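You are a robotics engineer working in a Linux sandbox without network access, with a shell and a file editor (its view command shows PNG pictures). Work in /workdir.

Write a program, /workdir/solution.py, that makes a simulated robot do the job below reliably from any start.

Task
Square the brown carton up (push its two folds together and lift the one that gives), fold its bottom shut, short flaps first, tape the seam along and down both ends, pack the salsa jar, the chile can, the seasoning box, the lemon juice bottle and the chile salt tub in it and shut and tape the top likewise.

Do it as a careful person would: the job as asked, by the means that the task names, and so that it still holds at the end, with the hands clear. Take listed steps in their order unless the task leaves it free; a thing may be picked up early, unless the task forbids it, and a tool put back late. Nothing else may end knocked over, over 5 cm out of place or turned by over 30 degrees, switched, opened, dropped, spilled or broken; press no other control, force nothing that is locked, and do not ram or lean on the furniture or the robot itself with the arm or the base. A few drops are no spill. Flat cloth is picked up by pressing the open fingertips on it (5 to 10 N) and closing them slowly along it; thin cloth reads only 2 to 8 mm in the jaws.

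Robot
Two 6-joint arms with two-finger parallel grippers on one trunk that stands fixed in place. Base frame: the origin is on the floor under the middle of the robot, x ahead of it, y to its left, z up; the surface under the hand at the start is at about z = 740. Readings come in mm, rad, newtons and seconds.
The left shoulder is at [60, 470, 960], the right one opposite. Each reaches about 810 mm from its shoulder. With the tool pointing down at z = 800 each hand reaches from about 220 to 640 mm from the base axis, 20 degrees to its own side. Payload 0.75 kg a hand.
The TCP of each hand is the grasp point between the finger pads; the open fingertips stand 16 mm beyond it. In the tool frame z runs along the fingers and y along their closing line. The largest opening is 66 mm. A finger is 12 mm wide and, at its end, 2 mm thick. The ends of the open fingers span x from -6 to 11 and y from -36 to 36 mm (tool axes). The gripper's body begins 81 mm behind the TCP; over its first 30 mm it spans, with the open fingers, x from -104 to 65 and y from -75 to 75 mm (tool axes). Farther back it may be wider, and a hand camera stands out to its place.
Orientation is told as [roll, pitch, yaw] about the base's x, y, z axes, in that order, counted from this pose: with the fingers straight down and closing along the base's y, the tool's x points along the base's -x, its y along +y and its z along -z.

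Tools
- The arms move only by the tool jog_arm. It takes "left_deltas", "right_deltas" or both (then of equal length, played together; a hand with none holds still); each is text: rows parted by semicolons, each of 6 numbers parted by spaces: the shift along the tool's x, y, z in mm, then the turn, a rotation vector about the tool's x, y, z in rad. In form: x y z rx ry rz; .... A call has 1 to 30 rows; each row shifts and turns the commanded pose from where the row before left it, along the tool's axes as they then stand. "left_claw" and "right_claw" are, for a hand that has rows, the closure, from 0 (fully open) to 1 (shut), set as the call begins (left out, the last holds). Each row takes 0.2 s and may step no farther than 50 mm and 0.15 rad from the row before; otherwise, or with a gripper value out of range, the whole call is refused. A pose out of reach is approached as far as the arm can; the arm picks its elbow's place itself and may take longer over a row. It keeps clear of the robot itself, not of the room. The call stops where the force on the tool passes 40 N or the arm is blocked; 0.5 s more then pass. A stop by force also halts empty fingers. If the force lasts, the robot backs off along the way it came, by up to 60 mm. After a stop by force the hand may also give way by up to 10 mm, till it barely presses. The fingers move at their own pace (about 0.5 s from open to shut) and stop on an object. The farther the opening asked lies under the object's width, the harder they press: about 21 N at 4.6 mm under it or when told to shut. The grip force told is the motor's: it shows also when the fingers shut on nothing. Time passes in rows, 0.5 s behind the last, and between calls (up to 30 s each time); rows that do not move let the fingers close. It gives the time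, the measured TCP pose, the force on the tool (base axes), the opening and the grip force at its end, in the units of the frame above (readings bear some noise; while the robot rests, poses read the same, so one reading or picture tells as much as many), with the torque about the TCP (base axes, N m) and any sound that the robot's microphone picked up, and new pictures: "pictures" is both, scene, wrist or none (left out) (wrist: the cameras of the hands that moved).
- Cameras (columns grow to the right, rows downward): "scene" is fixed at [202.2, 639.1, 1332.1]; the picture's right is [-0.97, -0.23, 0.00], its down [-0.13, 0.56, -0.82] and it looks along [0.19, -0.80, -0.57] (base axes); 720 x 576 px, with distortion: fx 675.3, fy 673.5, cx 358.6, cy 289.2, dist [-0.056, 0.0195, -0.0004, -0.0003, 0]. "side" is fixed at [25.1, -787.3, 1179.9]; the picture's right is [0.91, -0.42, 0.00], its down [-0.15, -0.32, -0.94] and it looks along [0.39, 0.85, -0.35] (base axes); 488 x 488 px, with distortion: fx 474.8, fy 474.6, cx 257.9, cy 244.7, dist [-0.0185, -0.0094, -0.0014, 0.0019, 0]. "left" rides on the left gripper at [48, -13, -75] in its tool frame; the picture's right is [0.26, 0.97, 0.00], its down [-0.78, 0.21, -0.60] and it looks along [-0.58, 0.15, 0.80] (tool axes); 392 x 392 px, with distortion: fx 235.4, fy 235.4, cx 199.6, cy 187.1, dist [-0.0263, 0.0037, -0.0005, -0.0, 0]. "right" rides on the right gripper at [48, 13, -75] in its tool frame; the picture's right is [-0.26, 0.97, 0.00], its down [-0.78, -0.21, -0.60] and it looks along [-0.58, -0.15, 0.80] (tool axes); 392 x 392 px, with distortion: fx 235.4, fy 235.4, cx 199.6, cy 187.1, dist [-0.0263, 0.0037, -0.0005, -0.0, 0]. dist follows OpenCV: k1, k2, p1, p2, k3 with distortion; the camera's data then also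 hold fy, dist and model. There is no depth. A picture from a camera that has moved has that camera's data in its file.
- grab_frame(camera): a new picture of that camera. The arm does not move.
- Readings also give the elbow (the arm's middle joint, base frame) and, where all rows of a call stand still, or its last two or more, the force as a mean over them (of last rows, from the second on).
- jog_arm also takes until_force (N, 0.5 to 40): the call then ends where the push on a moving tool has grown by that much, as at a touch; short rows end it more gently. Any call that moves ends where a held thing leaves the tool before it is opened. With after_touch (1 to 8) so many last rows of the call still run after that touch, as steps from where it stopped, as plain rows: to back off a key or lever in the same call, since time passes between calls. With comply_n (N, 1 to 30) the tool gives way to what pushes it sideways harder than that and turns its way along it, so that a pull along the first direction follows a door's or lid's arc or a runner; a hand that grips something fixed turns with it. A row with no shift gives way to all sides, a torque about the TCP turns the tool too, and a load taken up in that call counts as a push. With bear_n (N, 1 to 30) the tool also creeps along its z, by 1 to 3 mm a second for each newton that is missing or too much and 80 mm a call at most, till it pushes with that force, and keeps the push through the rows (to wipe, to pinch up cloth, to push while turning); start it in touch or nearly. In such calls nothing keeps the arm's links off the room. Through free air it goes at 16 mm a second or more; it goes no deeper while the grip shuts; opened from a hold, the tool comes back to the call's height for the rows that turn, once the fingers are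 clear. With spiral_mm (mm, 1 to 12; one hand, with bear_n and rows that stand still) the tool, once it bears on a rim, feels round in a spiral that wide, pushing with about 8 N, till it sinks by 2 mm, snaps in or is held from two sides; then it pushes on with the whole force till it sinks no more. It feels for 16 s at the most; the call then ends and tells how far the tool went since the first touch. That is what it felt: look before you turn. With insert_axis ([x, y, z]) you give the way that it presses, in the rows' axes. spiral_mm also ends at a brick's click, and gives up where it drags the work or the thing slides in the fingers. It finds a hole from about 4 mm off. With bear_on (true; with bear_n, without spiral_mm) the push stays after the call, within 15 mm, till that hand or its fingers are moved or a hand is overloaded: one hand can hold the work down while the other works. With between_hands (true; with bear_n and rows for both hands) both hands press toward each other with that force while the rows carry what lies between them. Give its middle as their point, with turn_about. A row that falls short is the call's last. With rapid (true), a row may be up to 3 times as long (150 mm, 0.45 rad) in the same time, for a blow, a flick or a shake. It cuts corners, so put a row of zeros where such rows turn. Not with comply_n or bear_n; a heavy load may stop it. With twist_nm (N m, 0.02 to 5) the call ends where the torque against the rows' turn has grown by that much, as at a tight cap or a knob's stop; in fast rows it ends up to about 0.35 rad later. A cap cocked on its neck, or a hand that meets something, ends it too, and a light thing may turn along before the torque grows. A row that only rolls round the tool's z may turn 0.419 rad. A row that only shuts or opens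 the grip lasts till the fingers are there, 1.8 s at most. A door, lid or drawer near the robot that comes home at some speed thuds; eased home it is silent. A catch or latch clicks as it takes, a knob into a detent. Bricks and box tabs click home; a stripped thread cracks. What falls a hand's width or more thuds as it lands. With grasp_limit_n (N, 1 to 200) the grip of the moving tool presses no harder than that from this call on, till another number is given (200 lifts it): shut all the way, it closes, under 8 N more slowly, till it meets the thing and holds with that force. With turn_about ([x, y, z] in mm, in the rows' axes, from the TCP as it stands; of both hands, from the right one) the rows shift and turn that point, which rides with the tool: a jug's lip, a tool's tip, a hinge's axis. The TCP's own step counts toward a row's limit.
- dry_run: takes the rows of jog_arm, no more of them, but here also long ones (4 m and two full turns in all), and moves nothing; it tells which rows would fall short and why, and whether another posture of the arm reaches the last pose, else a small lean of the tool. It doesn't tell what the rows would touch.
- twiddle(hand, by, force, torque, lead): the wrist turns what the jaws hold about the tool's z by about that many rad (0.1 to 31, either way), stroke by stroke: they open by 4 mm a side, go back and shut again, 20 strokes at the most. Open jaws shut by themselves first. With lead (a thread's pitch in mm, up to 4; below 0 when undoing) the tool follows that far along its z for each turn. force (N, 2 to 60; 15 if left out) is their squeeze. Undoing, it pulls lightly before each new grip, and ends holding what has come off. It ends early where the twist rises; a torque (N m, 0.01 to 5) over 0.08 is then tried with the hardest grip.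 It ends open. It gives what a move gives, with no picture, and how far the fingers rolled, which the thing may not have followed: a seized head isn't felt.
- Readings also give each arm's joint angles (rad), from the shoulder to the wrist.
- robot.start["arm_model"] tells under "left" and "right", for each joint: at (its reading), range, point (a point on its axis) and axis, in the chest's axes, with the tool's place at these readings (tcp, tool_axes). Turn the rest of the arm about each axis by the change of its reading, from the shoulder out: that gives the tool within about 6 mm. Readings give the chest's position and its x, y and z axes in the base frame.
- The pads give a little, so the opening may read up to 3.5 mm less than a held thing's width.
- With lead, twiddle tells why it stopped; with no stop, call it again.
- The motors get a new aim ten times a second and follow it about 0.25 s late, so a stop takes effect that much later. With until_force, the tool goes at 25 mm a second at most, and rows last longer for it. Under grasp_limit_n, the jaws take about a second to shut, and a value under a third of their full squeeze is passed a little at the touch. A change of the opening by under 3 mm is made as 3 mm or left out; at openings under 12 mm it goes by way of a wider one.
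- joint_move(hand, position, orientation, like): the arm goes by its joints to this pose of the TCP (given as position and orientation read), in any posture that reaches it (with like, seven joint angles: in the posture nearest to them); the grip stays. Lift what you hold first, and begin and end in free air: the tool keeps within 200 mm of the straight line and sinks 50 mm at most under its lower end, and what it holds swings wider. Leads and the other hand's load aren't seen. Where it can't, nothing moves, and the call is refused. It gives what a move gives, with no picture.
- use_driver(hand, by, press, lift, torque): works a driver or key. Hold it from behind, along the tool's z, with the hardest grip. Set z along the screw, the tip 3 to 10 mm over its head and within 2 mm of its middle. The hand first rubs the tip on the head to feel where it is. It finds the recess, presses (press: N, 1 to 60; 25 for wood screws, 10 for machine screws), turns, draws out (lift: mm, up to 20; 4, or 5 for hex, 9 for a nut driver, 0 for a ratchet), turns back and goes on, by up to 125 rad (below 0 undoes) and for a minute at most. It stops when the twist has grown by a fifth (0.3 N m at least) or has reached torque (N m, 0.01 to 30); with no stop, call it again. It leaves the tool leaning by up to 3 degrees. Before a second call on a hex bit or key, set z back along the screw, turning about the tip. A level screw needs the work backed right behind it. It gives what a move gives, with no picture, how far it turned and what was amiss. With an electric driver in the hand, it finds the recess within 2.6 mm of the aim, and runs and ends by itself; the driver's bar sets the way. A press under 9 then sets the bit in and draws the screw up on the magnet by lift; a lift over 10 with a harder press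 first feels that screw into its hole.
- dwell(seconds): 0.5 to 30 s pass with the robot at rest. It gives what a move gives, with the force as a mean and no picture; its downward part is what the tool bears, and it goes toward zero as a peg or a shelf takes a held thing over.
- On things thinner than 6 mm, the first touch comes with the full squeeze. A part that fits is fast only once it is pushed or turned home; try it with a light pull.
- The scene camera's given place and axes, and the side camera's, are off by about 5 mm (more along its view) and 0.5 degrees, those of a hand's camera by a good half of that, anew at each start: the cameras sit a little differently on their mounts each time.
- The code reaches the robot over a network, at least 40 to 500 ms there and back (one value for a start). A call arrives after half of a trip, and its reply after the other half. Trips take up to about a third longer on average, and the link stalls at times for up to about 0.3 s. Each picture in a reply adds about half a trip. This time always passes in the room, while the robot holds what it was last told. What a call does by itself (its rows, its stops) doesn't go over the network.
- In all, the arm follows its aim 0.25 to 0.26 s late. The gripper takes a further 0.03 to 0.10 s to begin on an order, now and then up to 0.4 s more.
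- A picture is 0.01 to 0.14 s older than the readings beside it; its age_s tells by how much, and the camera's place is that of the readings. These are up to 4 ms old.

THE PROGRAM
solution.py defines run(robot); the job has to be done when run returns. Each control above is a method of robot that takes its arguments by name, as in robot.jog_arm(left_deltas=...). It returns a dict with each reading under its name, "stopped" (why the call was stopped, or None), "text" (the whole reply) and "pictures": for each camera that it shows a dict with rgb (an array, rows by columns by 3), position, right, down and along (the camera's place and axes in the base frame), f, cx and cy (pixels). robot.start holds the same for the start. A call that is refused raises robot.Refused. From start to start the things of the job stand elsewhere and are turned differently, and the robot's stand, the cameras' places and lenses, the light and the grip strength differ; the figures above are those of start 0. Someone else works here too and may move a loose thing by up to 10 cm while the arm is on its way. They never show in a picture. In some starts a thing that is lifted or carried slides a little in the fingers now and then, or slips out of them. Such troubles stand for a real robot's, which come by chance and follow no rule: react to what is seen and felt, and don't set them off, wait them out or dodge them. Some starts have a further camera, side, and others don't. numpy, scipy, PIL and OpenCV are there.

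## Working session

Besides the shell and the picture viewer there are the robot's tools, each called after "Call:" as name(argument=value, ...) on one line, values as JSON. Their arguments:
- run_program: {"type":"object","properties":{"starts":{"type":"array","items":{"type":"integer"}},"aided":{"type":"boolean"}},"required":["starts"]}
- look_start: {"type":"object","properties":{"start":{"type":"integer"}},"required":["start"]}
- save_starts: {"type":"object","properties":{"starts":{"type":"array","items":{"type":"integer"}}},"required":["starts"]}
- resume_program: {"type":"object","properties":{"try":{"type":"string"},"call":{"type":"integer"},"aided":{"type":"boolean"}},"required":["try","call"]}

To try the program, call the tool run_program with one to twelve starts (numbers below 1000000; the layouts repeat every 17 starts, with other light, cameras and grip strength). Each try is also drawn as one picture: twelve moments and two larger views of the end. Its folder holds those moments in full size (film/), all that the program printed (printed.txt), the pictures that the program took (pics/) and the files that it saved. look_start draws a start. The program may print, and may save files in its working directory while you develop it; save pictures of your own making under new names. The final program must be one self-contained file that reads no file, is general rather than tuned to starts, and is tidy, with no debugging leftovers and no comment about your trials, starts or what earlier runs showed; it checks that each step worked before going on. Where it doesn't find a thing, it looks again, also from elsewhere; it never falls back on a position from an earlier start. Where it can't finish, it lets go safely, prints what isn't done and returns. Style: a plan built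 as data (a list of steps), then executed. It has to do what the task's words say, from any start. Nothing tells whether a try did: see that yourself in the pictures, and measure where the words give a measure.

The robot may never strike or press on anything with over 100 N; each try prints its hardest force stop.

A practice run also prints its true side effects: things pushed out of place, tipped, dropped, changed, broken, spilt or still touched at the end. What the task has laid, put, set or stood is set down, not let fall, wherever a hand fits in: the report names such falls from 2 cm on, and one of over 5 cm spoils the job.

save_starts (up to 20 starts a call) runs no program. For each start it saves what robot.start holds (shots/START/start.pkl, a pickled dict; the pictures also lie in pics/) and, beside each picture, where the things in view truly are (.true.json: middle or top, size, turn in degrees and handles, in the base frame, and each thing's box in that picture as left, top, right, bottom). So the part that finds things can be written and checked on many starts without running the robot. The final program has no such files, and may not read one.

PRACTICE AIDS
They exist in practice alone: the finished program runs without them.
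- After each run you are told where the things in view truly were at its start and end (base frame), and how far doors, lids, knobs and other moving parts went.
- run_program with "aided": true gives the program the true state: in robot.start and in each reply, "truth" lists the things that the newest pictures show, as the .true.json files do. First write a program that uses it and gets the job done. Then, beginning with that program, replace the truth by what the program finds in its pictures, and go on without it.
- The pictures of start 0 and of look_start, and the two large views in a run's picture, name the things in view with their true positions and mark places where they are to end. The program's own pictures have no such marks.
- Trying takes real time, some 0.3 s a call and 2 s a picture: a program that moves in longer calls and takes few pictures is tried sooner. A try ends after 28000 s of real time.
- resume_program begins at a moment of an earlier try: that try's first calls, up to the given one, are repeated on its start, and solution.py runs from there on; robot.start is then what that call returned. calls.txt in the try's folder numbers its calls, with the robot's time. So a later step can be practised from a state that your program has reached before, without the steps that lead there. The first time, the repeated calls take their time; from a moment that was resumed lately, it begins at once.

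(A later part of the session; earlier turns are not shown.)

```bash
cd /workdir; ls; wc -l src/*.py dev/*.py
```

```text
dev
pics
runs
shots
solution.py
src
start0
   143 src/a_math.py
    74 src/b_kin.py
    78 src/c_view.py
   141 src/d_carton.py
   177 src/e_fit.py
   284 src/f_rig.py
   110 src/g_things.py
   156 src/h_job.py
   123 src/i_carry.py
   114 src/j_square.py
     8 src/z_plan.py
   197 dev/base.py
     3 dev/build.py
    38 dev/cam.py
     9 dev/crop.py
    19 dev/exp_gunpick.py
    29 dev/exp_longs.py
    20 dev/exp_shorts.py
    38 dev/fake.py
    25 dev/fk.py
   116 dev/geo.py
    64 dev/harness.py
    21 dev/lab.py
    27 dev/layouts.py
    12 dev/mont.py
     6 dev/offl.py
    97 dev/prep.py
     9 dev/rep.py
    32 dev/sim0.py
     7 dev/try.py
  2177 total
```

```bash
cd /workdir; cat src/a_math.py src/b_kin.py src/d_carton.py
```

```text
import itertools

import cv2
import numpy as np
from scipy.spatial.transform import Rotation

UP = np.array([0.0, 0.0, 1.0])
AHEAD = np.array([1.0, 0.0, 0.0])
HANDS = ('left', 'right')
SIDE = {'left': -1, 'right': 1}
OTHER = {'left': 'right', 'right': 'left'}
TOOL_AT_REST = np.diag([-1.0, 1.0, -1.0])


class Trouble(Exception):
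    """A step did not work."""


def rad(degrees):
    return np.radians(degrees)


def unit(v):
    v = np.asarray(v, float)
    return v / np.linalg.norm(v)


def norm(v):
    return float(np.linalg.norm(v))


def cross(a, b):
    return np.array([a[1] * b[2] - a[2] * b[1], a[2] * b[0] - a[0] * b[2], a[0] * b[1] - a[1] * b[0]])


def turn(vector):
    """Rotation matrix of a rotation vector."""
    return cv2.Rodrigues(np.asarray(vector, float))[0]


def turn_of(matrix):
    """Rotation vector of a rotation matrix."""
    return Rotation.from_matrix(matrix).as_rotvec()


def about(axis, angle):
    """Rotation matrix about the x, y or z axis (0, 1, 2)."""
    c, s = np.cos(angle), np.sin(angle)
    i, j = (axis + 1) % 3, (axis + 2) % 3
    m = np.eye(3)
    m[i, i], m[i, j], m[j, i], m[j, j] = c, -s, s, c
    return m


def heading(degrees):
    return np.array([np.cos(rad(degrees)), np.sin(rad(degrees)), 0.0])


def mix(a, b, degrees):
    """The direction that lies so many degrees from a toward b."""
    return np.cos(rad(degrees)) * np.asarray(a) + np.sin(rad(degrees)) * np.asarray(b)


def wrap(degrees, period=360):
    return (degrees + period / 2) % period - period / 2


def axes(z, x=None, y=None):
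    """Axes with this z, and with x or y as near to the given one as can be."""
    z = unit(z)
    if x is None:
        x = cross(y, z)
    x = unit(x - z * np.dot(x, z))
    return np.column_stack([x, cross(z, x), z])


def line(a, b, step=30.0, swing=0.1, count=None):
    """Poses from a (left out) to b, evenly spaced."""
    w = turn_of(a[1].T @ b[1])
    count = count or max(1, int(np.ceil(max(norm(b[0] - a[0]) / step, norm(w) / swing))))
    return [(a[0] + (b[0] - a[0]) * k / count, a[1] @ turn(w * k / count)) for k in range(1, count + 1)]


def shifted(pose, change):
    """A pose moved along and turned about its own axes."""
    return pose[0] + pose[1] @ change[:3], pose[1] @ turn(change[3:])


def raised(pose, by):
    return pose[0] + np.asarray(by) * (UP if np.isscalar(by) else 1), pose[1]


def backed(pose, by):
    """A tool's pose drawn back along its fingers."""
    return pose[0] - by * pose[1][:, 2], pose[1]


def tip_at(point, frame, side=0.0):
    """The tool's pose that brings the fingertips, or the tip that lies so far along the tool's y, to a point."""
    return point - frame @ [0.0, side, 16.0], frame


def level(v):
    return np.array([v[0], v[1], 0.0])


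def bearing(v):
    return float(np.degrees(np.arctan2(v[1], v[0])))


def ramp(values, zero, one):
    return np.clip((values - zero) / (one - zero), 0, 1)


def require(condition, trouble):
    if not condition:
        raise Trouble(trouble)


class Block:
    """A box whose upright edges may be rounded, up to a cylinder."""

    def __init__(self, middle, half, frame=np.eye(3), rounding=0.0):
        self.middle, self.half = np.array(middle, float), np.array(half, float)
        self.frame, self.rounding = frame, rounding

    def distance(self, points):
        d = np.abs((points - self.middle) @ self.frame) - self.half
        x, y = d[..., 0] + self.rounding, d[..., 1] + self.rounding
        flat = np.hypot(np.maximum(x, 0), np.maximum(y, 0)) + np.minimum(np.maximum(x, y), 0) - self.rounding
        return np.hypot(np.maximum(flat, 0), np.maximum(d[..., 2], 0)) + np.minimum(np.maximum(flat, d[..., 2]), 0)

    def corners(self):
        return self.middle + (np.array(list(itertools.product((-1, 1), repeat=3))) * self.half) @ self.frame.T

    def skin(self, spacing):
        """Points all over the box's faces."""
        grid = np.array(list(itertools.product(*[np.linspace(-1, 1, int(2 * h / spacing) + 2) for h in self.half])))
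        return self.middle + (grid[np.abs(grid).max(1) == 1] * self.half) @ self.frame.T


TABLE_Z, LEDGE_Z = 740.0, 833.0
LEDGE = Block((-135, 0, 808), (300, 600, 25))
class Linkage:
    """Geometry of one arm: waist, shoulder, elbow, forearm roll, wrist pitch and wrist roll."""
    UPPER = np.array([59.55, 0.0, 300.0])
    FORE = 300.0
    HAND = 199.8
    FLANGE = np.array([[0.0, 0.0, 1.0], [0.0, 1.0, 0.0], [-1.0, 0.0, 0.0]])
    JOINTS = [0, 1, 3, 4, 5, 6]

    def __init__(self, hand, start):
        model = start['arm_model'][hand]
        self.side = SIDE[hand]
        self.shoulder = np.array(model['point'][1]) + np.round(start['chest position'])
        self.limits = np.array(model['range'])[self.JOINTS]

    def links(self, q):
        """Elbow, wrist, TCP and tool axes."""
        upper = about(2, self.side * q[0]) @ about(1, q[1])
        elbow = self.shoulder + upper @ self.UPPER
        fore = upper @ about(1, q[2] - np.pi / 2)
        wrist = elbow + fore[:, 0] * self.FORE
        tool = fore @ about(0, self.side * q[3]) @ about(1, q[4]) @ about(0, self.side * q[5]) @ self.FLANGE
        return elbow, wrist, wrist + tool[:, 2] * self.HAND, tool

    def pose(self, q):
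        return self.links(q)[2:]

    def postures(self, pose):
        """The joint angles that give a pose, whatever the limits: none, or one for each way of the wrist."""
        w = pose[0] - self.HAND * pose[1][:, 2] - self.shoulder
        span, upper = norm(w), norm(self.UPPER)
        if not 120 < span < upper + self.FORE - 0.5:
            return []
        slope = np.arctan2(np.hypot(w[0], w[1]), w[2])
        first = slope - np.arccos((upper ** 2 + span ** 2 - self.FORE ** 2) / (2 * upper * span))
        second = slope + np.arccos((self.FORE ** 2 + span ** 2 - upper ** 2) / (2 * self.FORE * span))
        waist, lift = np.arctan2(w[1], w[0]), first - np.arctan2(self.UPPER[0], self.UPPER[2])
        m = (about(2, waist) @ about(1, second - np.pi / 2)).T @ pose[1] @ self.FLANGE.T
        return [np.array([self.side * waist, lift, second - lift, self.side * np.arctan2(s * m[1, 0], -s * m[2, 0]),
                          s * np.arccos(np.clip(m[0, 0], -1, 1)), self.side * np.arctan2(s * m[0, 1], s * m[0, 2])])
                for s in (1, -1)]

    def nearest(self, pose, q):
        """The joint angles for a pose that lie nearest to q, or None."""
        found = [q + wrap(other - q, 2 * np.pi) for other in self.postures(pose)]
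        return min(found, key=lambda other: np.abs(other - q).sum()) if found else None

    def room(self, q):
        """How far (rad) a posture is from the limits, the stretched elbow and the straight wrist."""
        return min((q - self.limits[:, 0]).min(), (self.limits[:, 1] - q).min(), abs(q[4]), q[2] - 0.2)

    def posture(self, pose):
        """The joint angles for a pose with the wrist bent the usual way, or None."""
        found = self.postures(pose)
        return found[0] if found else None

    def jacobian(self, q):
        """How the TCP moves with each joint (mm per rad)."""
        return np.array([self.pose(q + step)[0] - self.pose(q - step)[0] for step in np.eye(6) * 1e-4]).T / 2e-4


def finger_points(gap, side, backs=(0, 60, 85), across=(-1, 1)):
    """Points that span one finger, in the tool's axes."""
    return np.array([(x * min(6 + 0.38 * back, 28), side * (gap / 2 + y), 16 - back) for back in backs for x in across
                     for y in (0.1 * min(back, 60), 2 + 0.42 * min(back, 60))])


PALM = {hand: [Block((0, 0, -80.5), (22, 75, 11.5)), Block((54.5, 13 * SIDE[hand], -77.5), (10.5, 10, 11.5)),
               Block((-67, 0, -109), (45, 33, 20)), Block((0, 0, -161), (35, 32, 69))] for hand in HANDS}
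PALM_POINTS = {hand: np.vstack([block.skin(16) for block in PALM[hand]]) for hand in HANDS}


def hand_points(hand, gap):
    """Points all over a hand, in the tool's axes."""
    return np.vstack([finger_points(gap, side, range(0, 85, 7), (-1, 0, 1)) for side in (-1, 1)] + [PALM_POINTS[hand]])
CARD = 3.7
LONG, SHORT = 210.0, 140.0
WALLS = ('front', 'right', 'back', 'left')
FLAPS = [f'{wall} {end}' for end in ('bottom', 'top') for wall in WALLS]
LEDGE_PLATE = (LEDGE.middle[None], LEDGE.frame[None], LEDGE.half[None])


class Carton:
    """The carton as twelve plates.

    Its own axes: x along the front wall to the right, y toward the top flaps, z from the front wall to the back.
    Its origin is the middle of the tube. Angles are in degrees: 'walls' is 90 when squared, a flap 90 when shut.
    """

    def __init__(self, middle, frame, angles):
        self.middle, self.frame, self.angles = np.array(middle, float), frame, {**dict.fromkeys(FLAPS, 0.0), **angles}

    def changed(self, changes):
        """The carton with 'x', 'y', 'z', 'roll', 'pitch', 'yaw' (base axes) or its angles changed by so much."""
        angles = {name: angle + changes.get(name, 0.0) for name, angle in self.angles.items()}
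        x, _, z = self.frame.T
        shear = (mix(x, z, angles['walls']) - mix(x, z, self.angles['walls'])) * SHORT / 2
        shift, swing = ([changes.get(name, 0.0) for name in names] for names in ('xyz', ('roll', 'pitch', 'yaw')))
        return Carton(self.middle + shift + shear, turn(rad(swing)) @ self.frame, angles)

    def set(self, angles):
        return self.changed({name: angle - self.angles[name] for name, angle in angles.items()})

    def blocks(self):
        return [Block(middle, half, frame) for middle, frame, half in zip(*self.plates())]

    def plates(self):
        """Middles, axes (along the hinge, away from it, outward) and half sizes of walls and flaps."""
        x, y, z = self.frame.T
        slant = mix(x, z, self.angles['walls'])
        middles, frames, halves = [], [], []
        for along, length, offset in ((x, LONG, -slant * SHORT / 2), (slant, SHORT, x * LONG / 2),
                                      (-x, LONG, slant * SHORT / 2), (-slant, SHORT, -x * LONG / 2)):
            out = -cross(along, y)
            middles.append(self.middle + offset + out * CARD / 2)
            frames.append(np.column_stack([along, y, out]))
            halves.append((length / 2, 53.0 if length == LONG else 49.0, CARD / 2))
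        for k, name in enumerate(FLAPS):
            along, _, out = frames[k % 4].T
            way = y if k >= 4 else -y
            angle = self.angles[name]
            away = mix(way, -out, angle)
            middles.append(middles[k % 4] + way * halves[k % 4][1] + away * 35.5)
            frames.append(np.column_stack([along, away, mix(out, way, angle)]))
            halves.append((halves[k % 4][0] - 3.0, 35.0, CARD / 2))
        return np.array(middles), np.array(frames), np.array(halves)


def flat_carton(middle, yaw):
    along = heading(yaw)
    height = TABLE_Z + CARD + SHORT / 2 * np.sin(rad(2.0))
    return Carton(level(middle) + height * UP, axes(UP, x=along), {'walls': 2.0})


def hidden(points, eye, plates, shrink=0.4):
    """Which points lie behind a plate, seen from the eye."""
    middles, frames, halves = plates
    start = np.einsum('pij,pni->pnj', frames, points[None] - middles[:, None])
    ray = np.einsum('pij,pi->pj', frames, eye - middles)[:, None] - start
    ray[np.abs(ray) < 1e-9] = 1e-9
    half = (halves - shrink)[:, None]
    a, b = (-half - start) / ray, (half - start) / ray
    enter, leave = np.minimum(a, b).max(-1), np.maximum(a, b).min(-1)
    return ((enter < leave) & (leave > 0) & (enter < 1)).any(0)


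class Outline:
    """Points on the edges of the carton that one picture shows."""

    def __init__(self, picture, pose, plates, spacing=9.0, whole=False):
        middles, frames, halves = plates
        index, local, along, inward, hinge = [], [], [], [], []
        for k, half in enumerate(halves):
            eye = (pose[0] - middles[k]) @ frames[k]
            face = np.sign(eye[2])
            for axis, sign in itertools.product((0, 1), (-1, 1)):
                joined = k < 4 or (axis == 1 and sign < 0)
                if k < 4 and axis == 1:
                    continue
                count = max(3, int(2 * half[1 - axis] / spacing))
                points = np.zeros((count, 3))
                points[:, axis] = sign * half[axis]
                points[:, 1 - axis] = np.linspace(-1, 1, count) * (half[1 - axis] - 4)
                rim_shows = sign * eye[axis] > half[axis]
                points[:, 2] = half[2] * (-face if rim_shows and not joined else face)
                index += [k] * count
                local.append(points)
                along += [np.eye(3)[1 - axis]] * count
                inward += [-sign * np.eye(3)[axis]] * count
                hinge += [joined] * count
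        self.index, self.local, self.hinge = np.array(index), np.vstack(local), np.array(hinge)
        points = self.points(plates)
        pixels, depth = picture.project(points, pose)
        tangent, inner = (picture.project(points + np.einsum('nij,nj->ni', frames[self.index], np.array(way)), pose)[0]
                          - pixels for way in (along, inward))
        length = np.linalg.norm(tangent, axis=1)
        keep = picture.shows(pixels, depth) & ~hidden(points, pose[0], LEDGE_PLATE, -4.0)
        keep = whole | keep & (length > 0.25 * picture.focal[0] / np.maximum(depth, 1))
        keep[keep] = ~hidden(points[keep], pose[0], plates)
        self.along = np.einsum('nij,nj->ni', frames[self.index], np.array(along))[keep]
        self.index, self.local, self.hinge = self.index[keep], self.local[keep], self.hinge[keep]
        self.pixels, self.tangent = pixels[keep], tangent[keep] / length[keep, None]
        self.normal = self.tangent[:, ::-1] * [1, -1]
        self.normal *= np.where((self.normal * inner[keep]).sum(1) > 0, -1, 1)[:, None]
        self.picture = picture

    def points(self, plates):
        return plates[0][self.index] + np.einsum('nij,nj->ni', plates[1][self.index], self.local)

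    def response(self, reach):
        """How much the picture looks like an edge of card at each whole pixel across each point (0 to 1)."""
        picture = self.picture
        steps = np.arange(-reach - 3, reach + 4)
        grid = self.pixels[:, None] + steps[None, :, None] * self.normal[:, None]
        tones = sum(picture.sample(picture.tones, grid + shift * self.tangent[:, None]) for shift in (-3, -1, 1, 3)) / 4
        jump = (tones[:, 4:-2] - tones[:, 2:-4]) * [1.0, 2.5, 1.0]
        edge = np.linalg.norm(jump, axis=-1)
        light = tones[..., 0]
        crease = np.maximum(np.minimum(light[:, :-6], light[:, 6:]) - light[:, 3:-3], 0)
        strength = np.where(self.hinge[:, None], np.maximum(edge, 2.5 * crease), edge)
        card = (tones[:, :-6, 1] + tones[:, :-6, 2] > 0.15) | (tones[:, :-6, 0] > 5.3)
        seen = picture.shows(grid[:, 3:-3], np.full(strength.shape, 100.0))
        return strength ** 2 / (strength ** 2 + 0.07 ** 2) * card * seen, strength

    def match(self, sigma):
        """Where the edges are found (pixels along the normals) and how sure that is."""
        reach = int(np.ceil(2.5 * sigma)) + 1
        score, strength = self.response(reach)
        offsets = np.arange(-reach, reach + 1)
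        peak = np.zeros(score.shape, bool)
        peak[:, 1:-1] = (strength[:, 1:-1] >= strength[:, :-2]) & (strength[:, 1:-1] > strength[:, 2:])
        score = score * peak
        best = np.clip((score * np.exp(-0.5 * (offsets / (1.5 * sigma)) ** 2)).argmax(1), 1, 2 * reach - 1)
        rows = np.arange(len(best))
        a, b, c = (strength[rows, best + k] for k in (-1, 0, 1))
        return offsets[best] + np.clip(0.5 * (a - c) / np.minimum(a - 2 * b + c, -1e-6), -0.5, 0.5), score[rows, best]
```

```bash
cd /workdir; cat src/f_rig.py
```

```text
class Arm:
    """One arm: where it truly is, and what it must be told to get somewhere in spite of sag and friction."""
    STIFFNESS = np.array([100.0, 240.0, 300.0, 100.0, 150.0, 40.0])

    def __init__(self, hand, linkage, calibration, start):
        self.hand, self.linkage, self.calibration = hand, linkage, calibration
        self.lag = np.array([[0, 2.3], [-15, 10], [-7, 8], [0, 4], [0, 4], [0, 3.5]]) / 1000
        self.doubt = np.tile(np.diag([6e-3, 2e-3]) ** 2, (6, 1, 1))
        self.way, self.push, self.load = np.zeros(6), np.zeros(3), []
        self.note(start)
        self.aim, self.told = self.read, self.read + self.lag[:, 0]

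    def note(self, reply):
        self.read = np.array(reply[f'{self.hand}_joint angles'])[Linkage.JOINTS]
        self.gap, self.grip = reply[f'{self.hand}_finger_gap'], reply[f'{self.hand}_gripper_force']
        self.force = np.array(reply.get(f'{self.hand}_mean force', reply[f'{self.hand}_wrist_force']))

    @property
    def joints(self):
        return self.read + self.calibration.zero(self.hand)

    @property
    def goal(self):
        """The true joint angles that the arm was last sent to."""
        return self.aim + self.calibration.zero(self.hand)

    @property
    def pose(self):
        return self.linkage.pose(self.joints)

    @property
    def target(self):
        return self.linkage.pose(self.goal)

    def tip(self, side=0.0):
        place, frame = self.pose
        return place + frame @ [0.0, side, 16.0]

    def row(self, q, push, limit):
        """The row that sends the arm to true joint angles, where it presses with a force."""
        aim = q - self.calibration.zero(self.hand)
        self.way = np.clip(self.way + (aim - self.aim) / 0.0015, -1, 1)
        told = aim + self.lag[:, 0] + self.lag[:, 1] * self.way
        if push.any():
            told = told + self.linkage.jacobian(q).T @ push / 1000 / self.STIFFNESS
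        before = self.linkage.pose(self.told)
        for share in (1.0, 0.9, 0.8, 0.6, 0.4, 0.2):
            reached = self.told + share * (told - self.told)
            after = self.linkage.pose(reached)
            row = np.r_[(after[0] - before[0]) @ before[1], turn_of(before[1].T @ after[1])]
            if norm(row[:3]) < 49.5 * limit and norm(row[3:]) < 0.149 * limit:
                break
        self.aim, self.told, self.push = aim, reached, push
        return ' '.join(f'{value:.5f}' for value in row)

    def learn(self):
        """Improve sag and friction from where the arm came to rest in free air."""
        for j in range(6):
            use = np.array([1.0, self.way[j]])
            self.doubt[j] += np.diag([3e-3, 2e-4]) ** 2
            gain = self.doubt[j] @ use / (use @ self.doubt[j] @ use + 1e-3 ** 2)
            self.lag[j] += gain * (self.told[j] - self.read[j] - use @ self.lag[j])
            self.doubt[j] -= np.outer(gain, use @ self.doubt[j])
        self.lag[:, 1] = np.clip(self.lag[:, 1], 0.001, 0.016)

    def halt(self):
        """After a stop the robot takes the arm's place for its aim."""
        self.aim, self.told, self.push = self.read, self.read, np.zeros(3)
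        self.doubt[:, 0, 0] += 6e-3 ** 2

    def blocks(self, q=None):
        """The forearm and the hand as blocks."""
        elbow, wrist, place, frame = self.linkage.links(self.joints if q is None else q)
        parts = PALM[self.hand] + [Block((0, side * (self.gap / 2 + 12), -27), (18, 12, 43)) for side in (-1, 1)]
        limbs = [Block((a + b) / 2, (38, 38, norm(b - a) / 2 + 20), axes(b - a, x=UP + 0.01 * AHEAD), 25)
                 for a, b in ((self.linkage.shoulder, elbow), (elbow, wrist))]
        return limbs + [Block(place + frame @ part.middle, part.half, frame) for part in parts]

    def points(self, q, gap):
        """Points all over the hand and on what it carries."""
        place, frame = self.linkage.pose(q)
        return place + np.vstack([hand_points(self.hand, gap)] + self.load) @ frame.T


class Rig:
    """Both arms and the cameras. Poses are true ones, in the base frame; a station maps hands to poses."""

    def __init__(self, robot):
        self.robot = robot
        linkages = {hand: Linkage(hand, robot.start) for hand in HANDS}
        self.calibration = Calibration(linkages)
        self.arms = {hand: Arm(hand, linkages[hand], self.calibration, robot.start) for hand in HANDS}
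        self.fixed_cameras = [camera for camera in ('scene', 'side') if camera in robot.start['pictures']]
        self.things = {'ledge': [LEDGE], 'table': [Block((400, 0, TABLE_Z - 50), (900, 900, 50))]}
        self.casts = {camera: np.zeros(2) for camera in Calibration.SLOTS}
        self.heard = ''

    def note(self, reply):
        for arm in self.arms.values():
            arm.note(reply)
        self.heard += ' '.join(text for text in reply['text'].split('\n') if 'heard' in text)
        return reply

    def picture(self, camera):
        """A new picture, with what the arms cover marked."""
        reply = self.robot.grab_frame(camera=camera)
        own = self.arms.get(camera)
        picture = Picture(camera, reply['pictures'][camera], own.read if own else None, self.casts[camera])
        pose = self.calibration.camera(picture)
        for arm in self.arms.values():
            if arm is own:
                place, frame = arm.pose
                for side in (-1, 1):
                    picture.hide(place + finger_points(arm.gap, side) @ frame.T, pose, 8)
            else:
                for block in arm.blocks():
                    picture.hide(block.corners(), pose, 4)
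        return picture

    def play(self, paths, claw=None, push=None, **options):
        """Run the arms through lists of true joint angles. Tells why they were stopped, if they were."""
        count = max(len(path) for path in paths.values())
        before = {hand: self.arms[hand].push for hand in paths}
        for first in range(0, count, 30):
            call = dict(options)
            for hand, path in paths.items():
                last = np.array((push or {}).get(hand, np.zeros(3)), float)
                call[f'{hand}_deltas'] = '; '.join(
                    self.arms[hand].row(path[min(k, len(path) - 1)], last + (before[hand] - last) * max(1 - (k + 1) / min(count, 4), 0),
                                        3 if options.get('rapid') else 1) for k in range(first, min(first + 30, count)))
                if hand in (claw or {}):
                    call[f'{hand}_claw'] = float(np.clip(1 - claw[hand] / 66, 0, 1))
            stopped = self.note(self.robot.jog_arm(**call))['stopped']
            if stopped:
                for hand in paths:
                    self.arms[hand].halt()
                require('until_force' in options, f'the arm was stopped: {stopped}')
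                return stopped
        return None

    def anchor(self, hand):
        """Rows only ever shift the robot's aim; this move by the joints sets it, so that it is known."""
        arm = self.arms[hand]
        told = arm.aim + arm.lag[:, 0] + arm.lag[:, 1] * arm.way
        place, frame = arm.linkage.pose(told)
        angles = Rotation.from_matrix(frame @ TOOL_AT_REST).as_euler('xyz')
        self.note(self.robot.joint_move(hand=hand, position=place.tolist(), orientation=angles.tolist(),
                                        like=np.insert(told, 2, 0.0).tolist()))
        arm.told = told

    def joint_path(self, hand, poses, q=None):
        """The joint angles along poses, or None if the arm cannot follow them."""
        linkage, path = self.arms[hand].linkage, [self.arms[hand].goal if q is None else q]
        for pose in poses:
            q = linkage.nearest(pose, path[-1])
            if q is None or linkage.room(q - self.calibration.zero(hand)) < 0.02 or np.abs(q - path[-1]).max() > 0.6:
                return None
            path.append(q)
        return path[1:]

    def go(self, *stations, step=30.0, swing=0.1, **options):
        """Move in straight lines through stations. `claw` maps hands to openings, `push` to forces."""
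        poses = {hand: [self.arms[hand].target] for hand in stations[0]}
        for station in stations:
            count = max(len(line(poses[hand][-1], station[hand], step, swing)) for hand in poses)
            for hand, way in poses.items():
                way += line(way[-1], station[hand], count=count)
        paths = {hand: self.joint_path(hand, way[1:]) for hand, way in poses.items()}
        require(all(paths.values()), 'a pose is out of reach')
        return self.play(paths, **options)

    def shift(self, shifts, **options):
        return self.go({hand: raised(self.arms[hand].target, by) for hand, by in shifts.items()}, **options)

    def claw(self, openings, rows=1, **options):
        paths = {hand: [self.arms[hand].goal] * rows for hand in openings}
        return self.play(paths, claw=openings, push={hand: self.arms[hand].push for hand in openings}, **options)

    def settle(self, *hands, within=1.8, tries=2):
        """In free air, correct what sag and friction have left."""
        for attempt in range(tries + 1):
            astray = []
            for hand in hands:
                arm = self.arms[hand]
                arm.learn()
                if norm(arm.pose[0] - arm.target[0]) > within and attempt < tries:
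                    missing = arm.aim - arm.read
                    arm.way = np.where(np.abs(missing) > 0.0012, np.sign(missing), arm.way)
                    astray.append(hand)
            hands = astray
            if not hands:
                return
            self.play({hand: [self.arms[hand].goal] for hand in hands})

    def clearance(self, hand, path, gap, blocks):
        """The least distance between a hand and some blocks along a path."""
        points = np.vstack([self.arms[hand].points(q, gap) for q in path])
        low, high = points.min(0), points.max(0)
        least = 100.0
        for block in blocks:
            extent = np.abs(block.frame) @ block.half + least
            if (block.middle - extent < high).all() and (block.middle + extent > low).all():
                near = points[(np.abs(points - block.middle) < extent).all(1)]
                least = min(least, block.distance(near).min()) if len(near) else least
        return least

    def obstacles(self, *but):
        return [block for name, blocks in self.things.items() if name not in but for block in blocks]

    def posture(self, hand, pose, room=0.08):
        """True joint angles for a pose with some room to the limits, or None."""
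        linkage = self.arms[hand].linkage
        q = linkage.posture(pose)
        return q if q is not None and linkage.room(q - self.calibration.zero(hand)) > room else None

    def workable(self, hand, poses, gap=66.0, but=None, room=0.08):
        """How well a hand can run through poses: its least clearance (mm, up to 100), or None if it cannot."""
        q = self.posture(hand, poses[0], room)
        way = [step for a, b in zip(poses, poses[1:]) for step in line(a, b, 25, 0.12)]
        path = None if q is None else self.joint_path(hand, poses[:1] + way, q)
        if path is None or min(self.arms[hand].linkage.room(q - self.calibration.zero(hand)) for q in path) < room:
            return None
        return 100.0 if but is None else self.clearance(hand, path, gap, self.obstacles(*but))

    def effort(self, hand, pose, start=None):
        """About how many seconds a hand takes to get to a pose."""
        q = self.arms[hand].linkage.posture(pose)
        return float(np.abs((q - (self.arms[hand].goal if start is None else start)) * [2, 2, 2, 1, 1, 1]).max())

    def sweep(self, hand, postures, pace):
        """Joint angles that run evenly from posture to posture."""
        linkage, path = self.arms[hand].linkage, []
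        for a, b in zip(postures, postures[1:]):
            poses = [linkage.pose(a + (b - a) * k / 6) for k in range(7)]
            need = max(max(norm(q[0] - p[0]) / 34, norm(turn_of(p[1].T @ q[1])) / 0.115) for p, q in zip(poses, poses[1:]))
            count = int(np.ceil(max(6 * need, np.abs(b - a).max() / 0.13, 0.1) / pace))
            path += [a + (b - a) * k / count for k in range(1, count + 1)]
        return path

    def route(self, hand, pose, gap, pace, blocks):
        """A free way to a pose: the direct one if that is clear, else one that first rises."""
        arm = self.arms[hand]
        first, last = arm.goal, self.posture(hand, pose, 0.03)
        require(last is not None, 'a pose is out of reach')
        margin = min([20.0] + [0.7 * self.clearance(hand, [q], gap, blocks) - 1 for q in (first, last)])
        home = self.posture(hand, rest_pose(hand))
        ups = [[[]] + [[q] for q in (self.posture(hand, raised(end, by)) for by in (50, 110, 180)) if q is not None]
               for end in (arm.target, pose)]
        plans = [[first] + a + middle + b + [last] for a in ups[0] for b in ups[1] for middle in ([], [home])]
        for plan in sorted(plans, key=lambda qs: sum(np.abs((b - a) * [3, 3, 3, 1, 1, 1]).max() + 0.1 for a, b in zip(qs, qs[1:]))):
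            if self.clearance(hand, self.sweep(hand, plan, 1.0), gap, blocks) >= margin:
                return self.sweep(hand, plan, pace)
        raise Trouble(f'no free way for the {hand} hand')

    def travel(self, station, claw=None, pace=1.9, within=None):
        """Move through free air to a station, round whatever is known to be in the way."""
        gaps = {hand: max(self.arms[hand].gap, (claw or {}).get(hand, 0)) for hand in station}
        others = {hand: [] if OTHER[hand] in station else self.arms[OTHER[hand]].blocks() for hand in station}
        paths = {hand: self.route(hand, pose, gaps[hand], pace, self.obstacles() + others[hand]) for hand, pose in station.items()}
        if len(paths) == 2:
            pairs = [[paths[hand][min(k, len(paths[hand]) - 1)] for hand in HANDS] for k in range(max(map(len, paths.values())))]
            apart = [self.clearance('left', [a], gaps['left'], self.arms['right'].blocks(b)) for a, b in pairs]
            if min(apart) < min(30, apart[0] - 2, apart[-1] - 2):
                self.travel({'right': rest_pose('right')}, None, pace)
                for hand in HANDS:
                    self.travel({hand: station[hand]}, claw, pace, within)
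                return
        rest = int(pace > 1)
        self.play({hand: path + path[-1:] * rest for hand, path in paths.items()}, claw, **({'rapid': True} if rest else {}))
        self.settle(*station, within=within or 0, tries=2 if within else 0)


def rest_pose(hand):
    """Where a hand waits, clear of the work."""
    return np.array([270.0, -SIDE[hand] * 330.0, 1060.0]), axes(-UP, x=-AHEAD)


def view_pose(hand, place, at, side):
    """The tool's pose at a place whose camera, on the given side of the hand, sees a point clear of the fingers."""
    seat, sight = np.array([48.0, 13.0 * SIDE[hand], -75.0]), axes([-0.31, -0.08 * SIDE[hand], 0.95], x=AHEAD)
    place, frame = np.array(place, float), np.zeros((3, 3))
    for _ in range(3):
        frame = axes(at - place - frame @ seat, x=side) @ sight.T
    return place, frame
```

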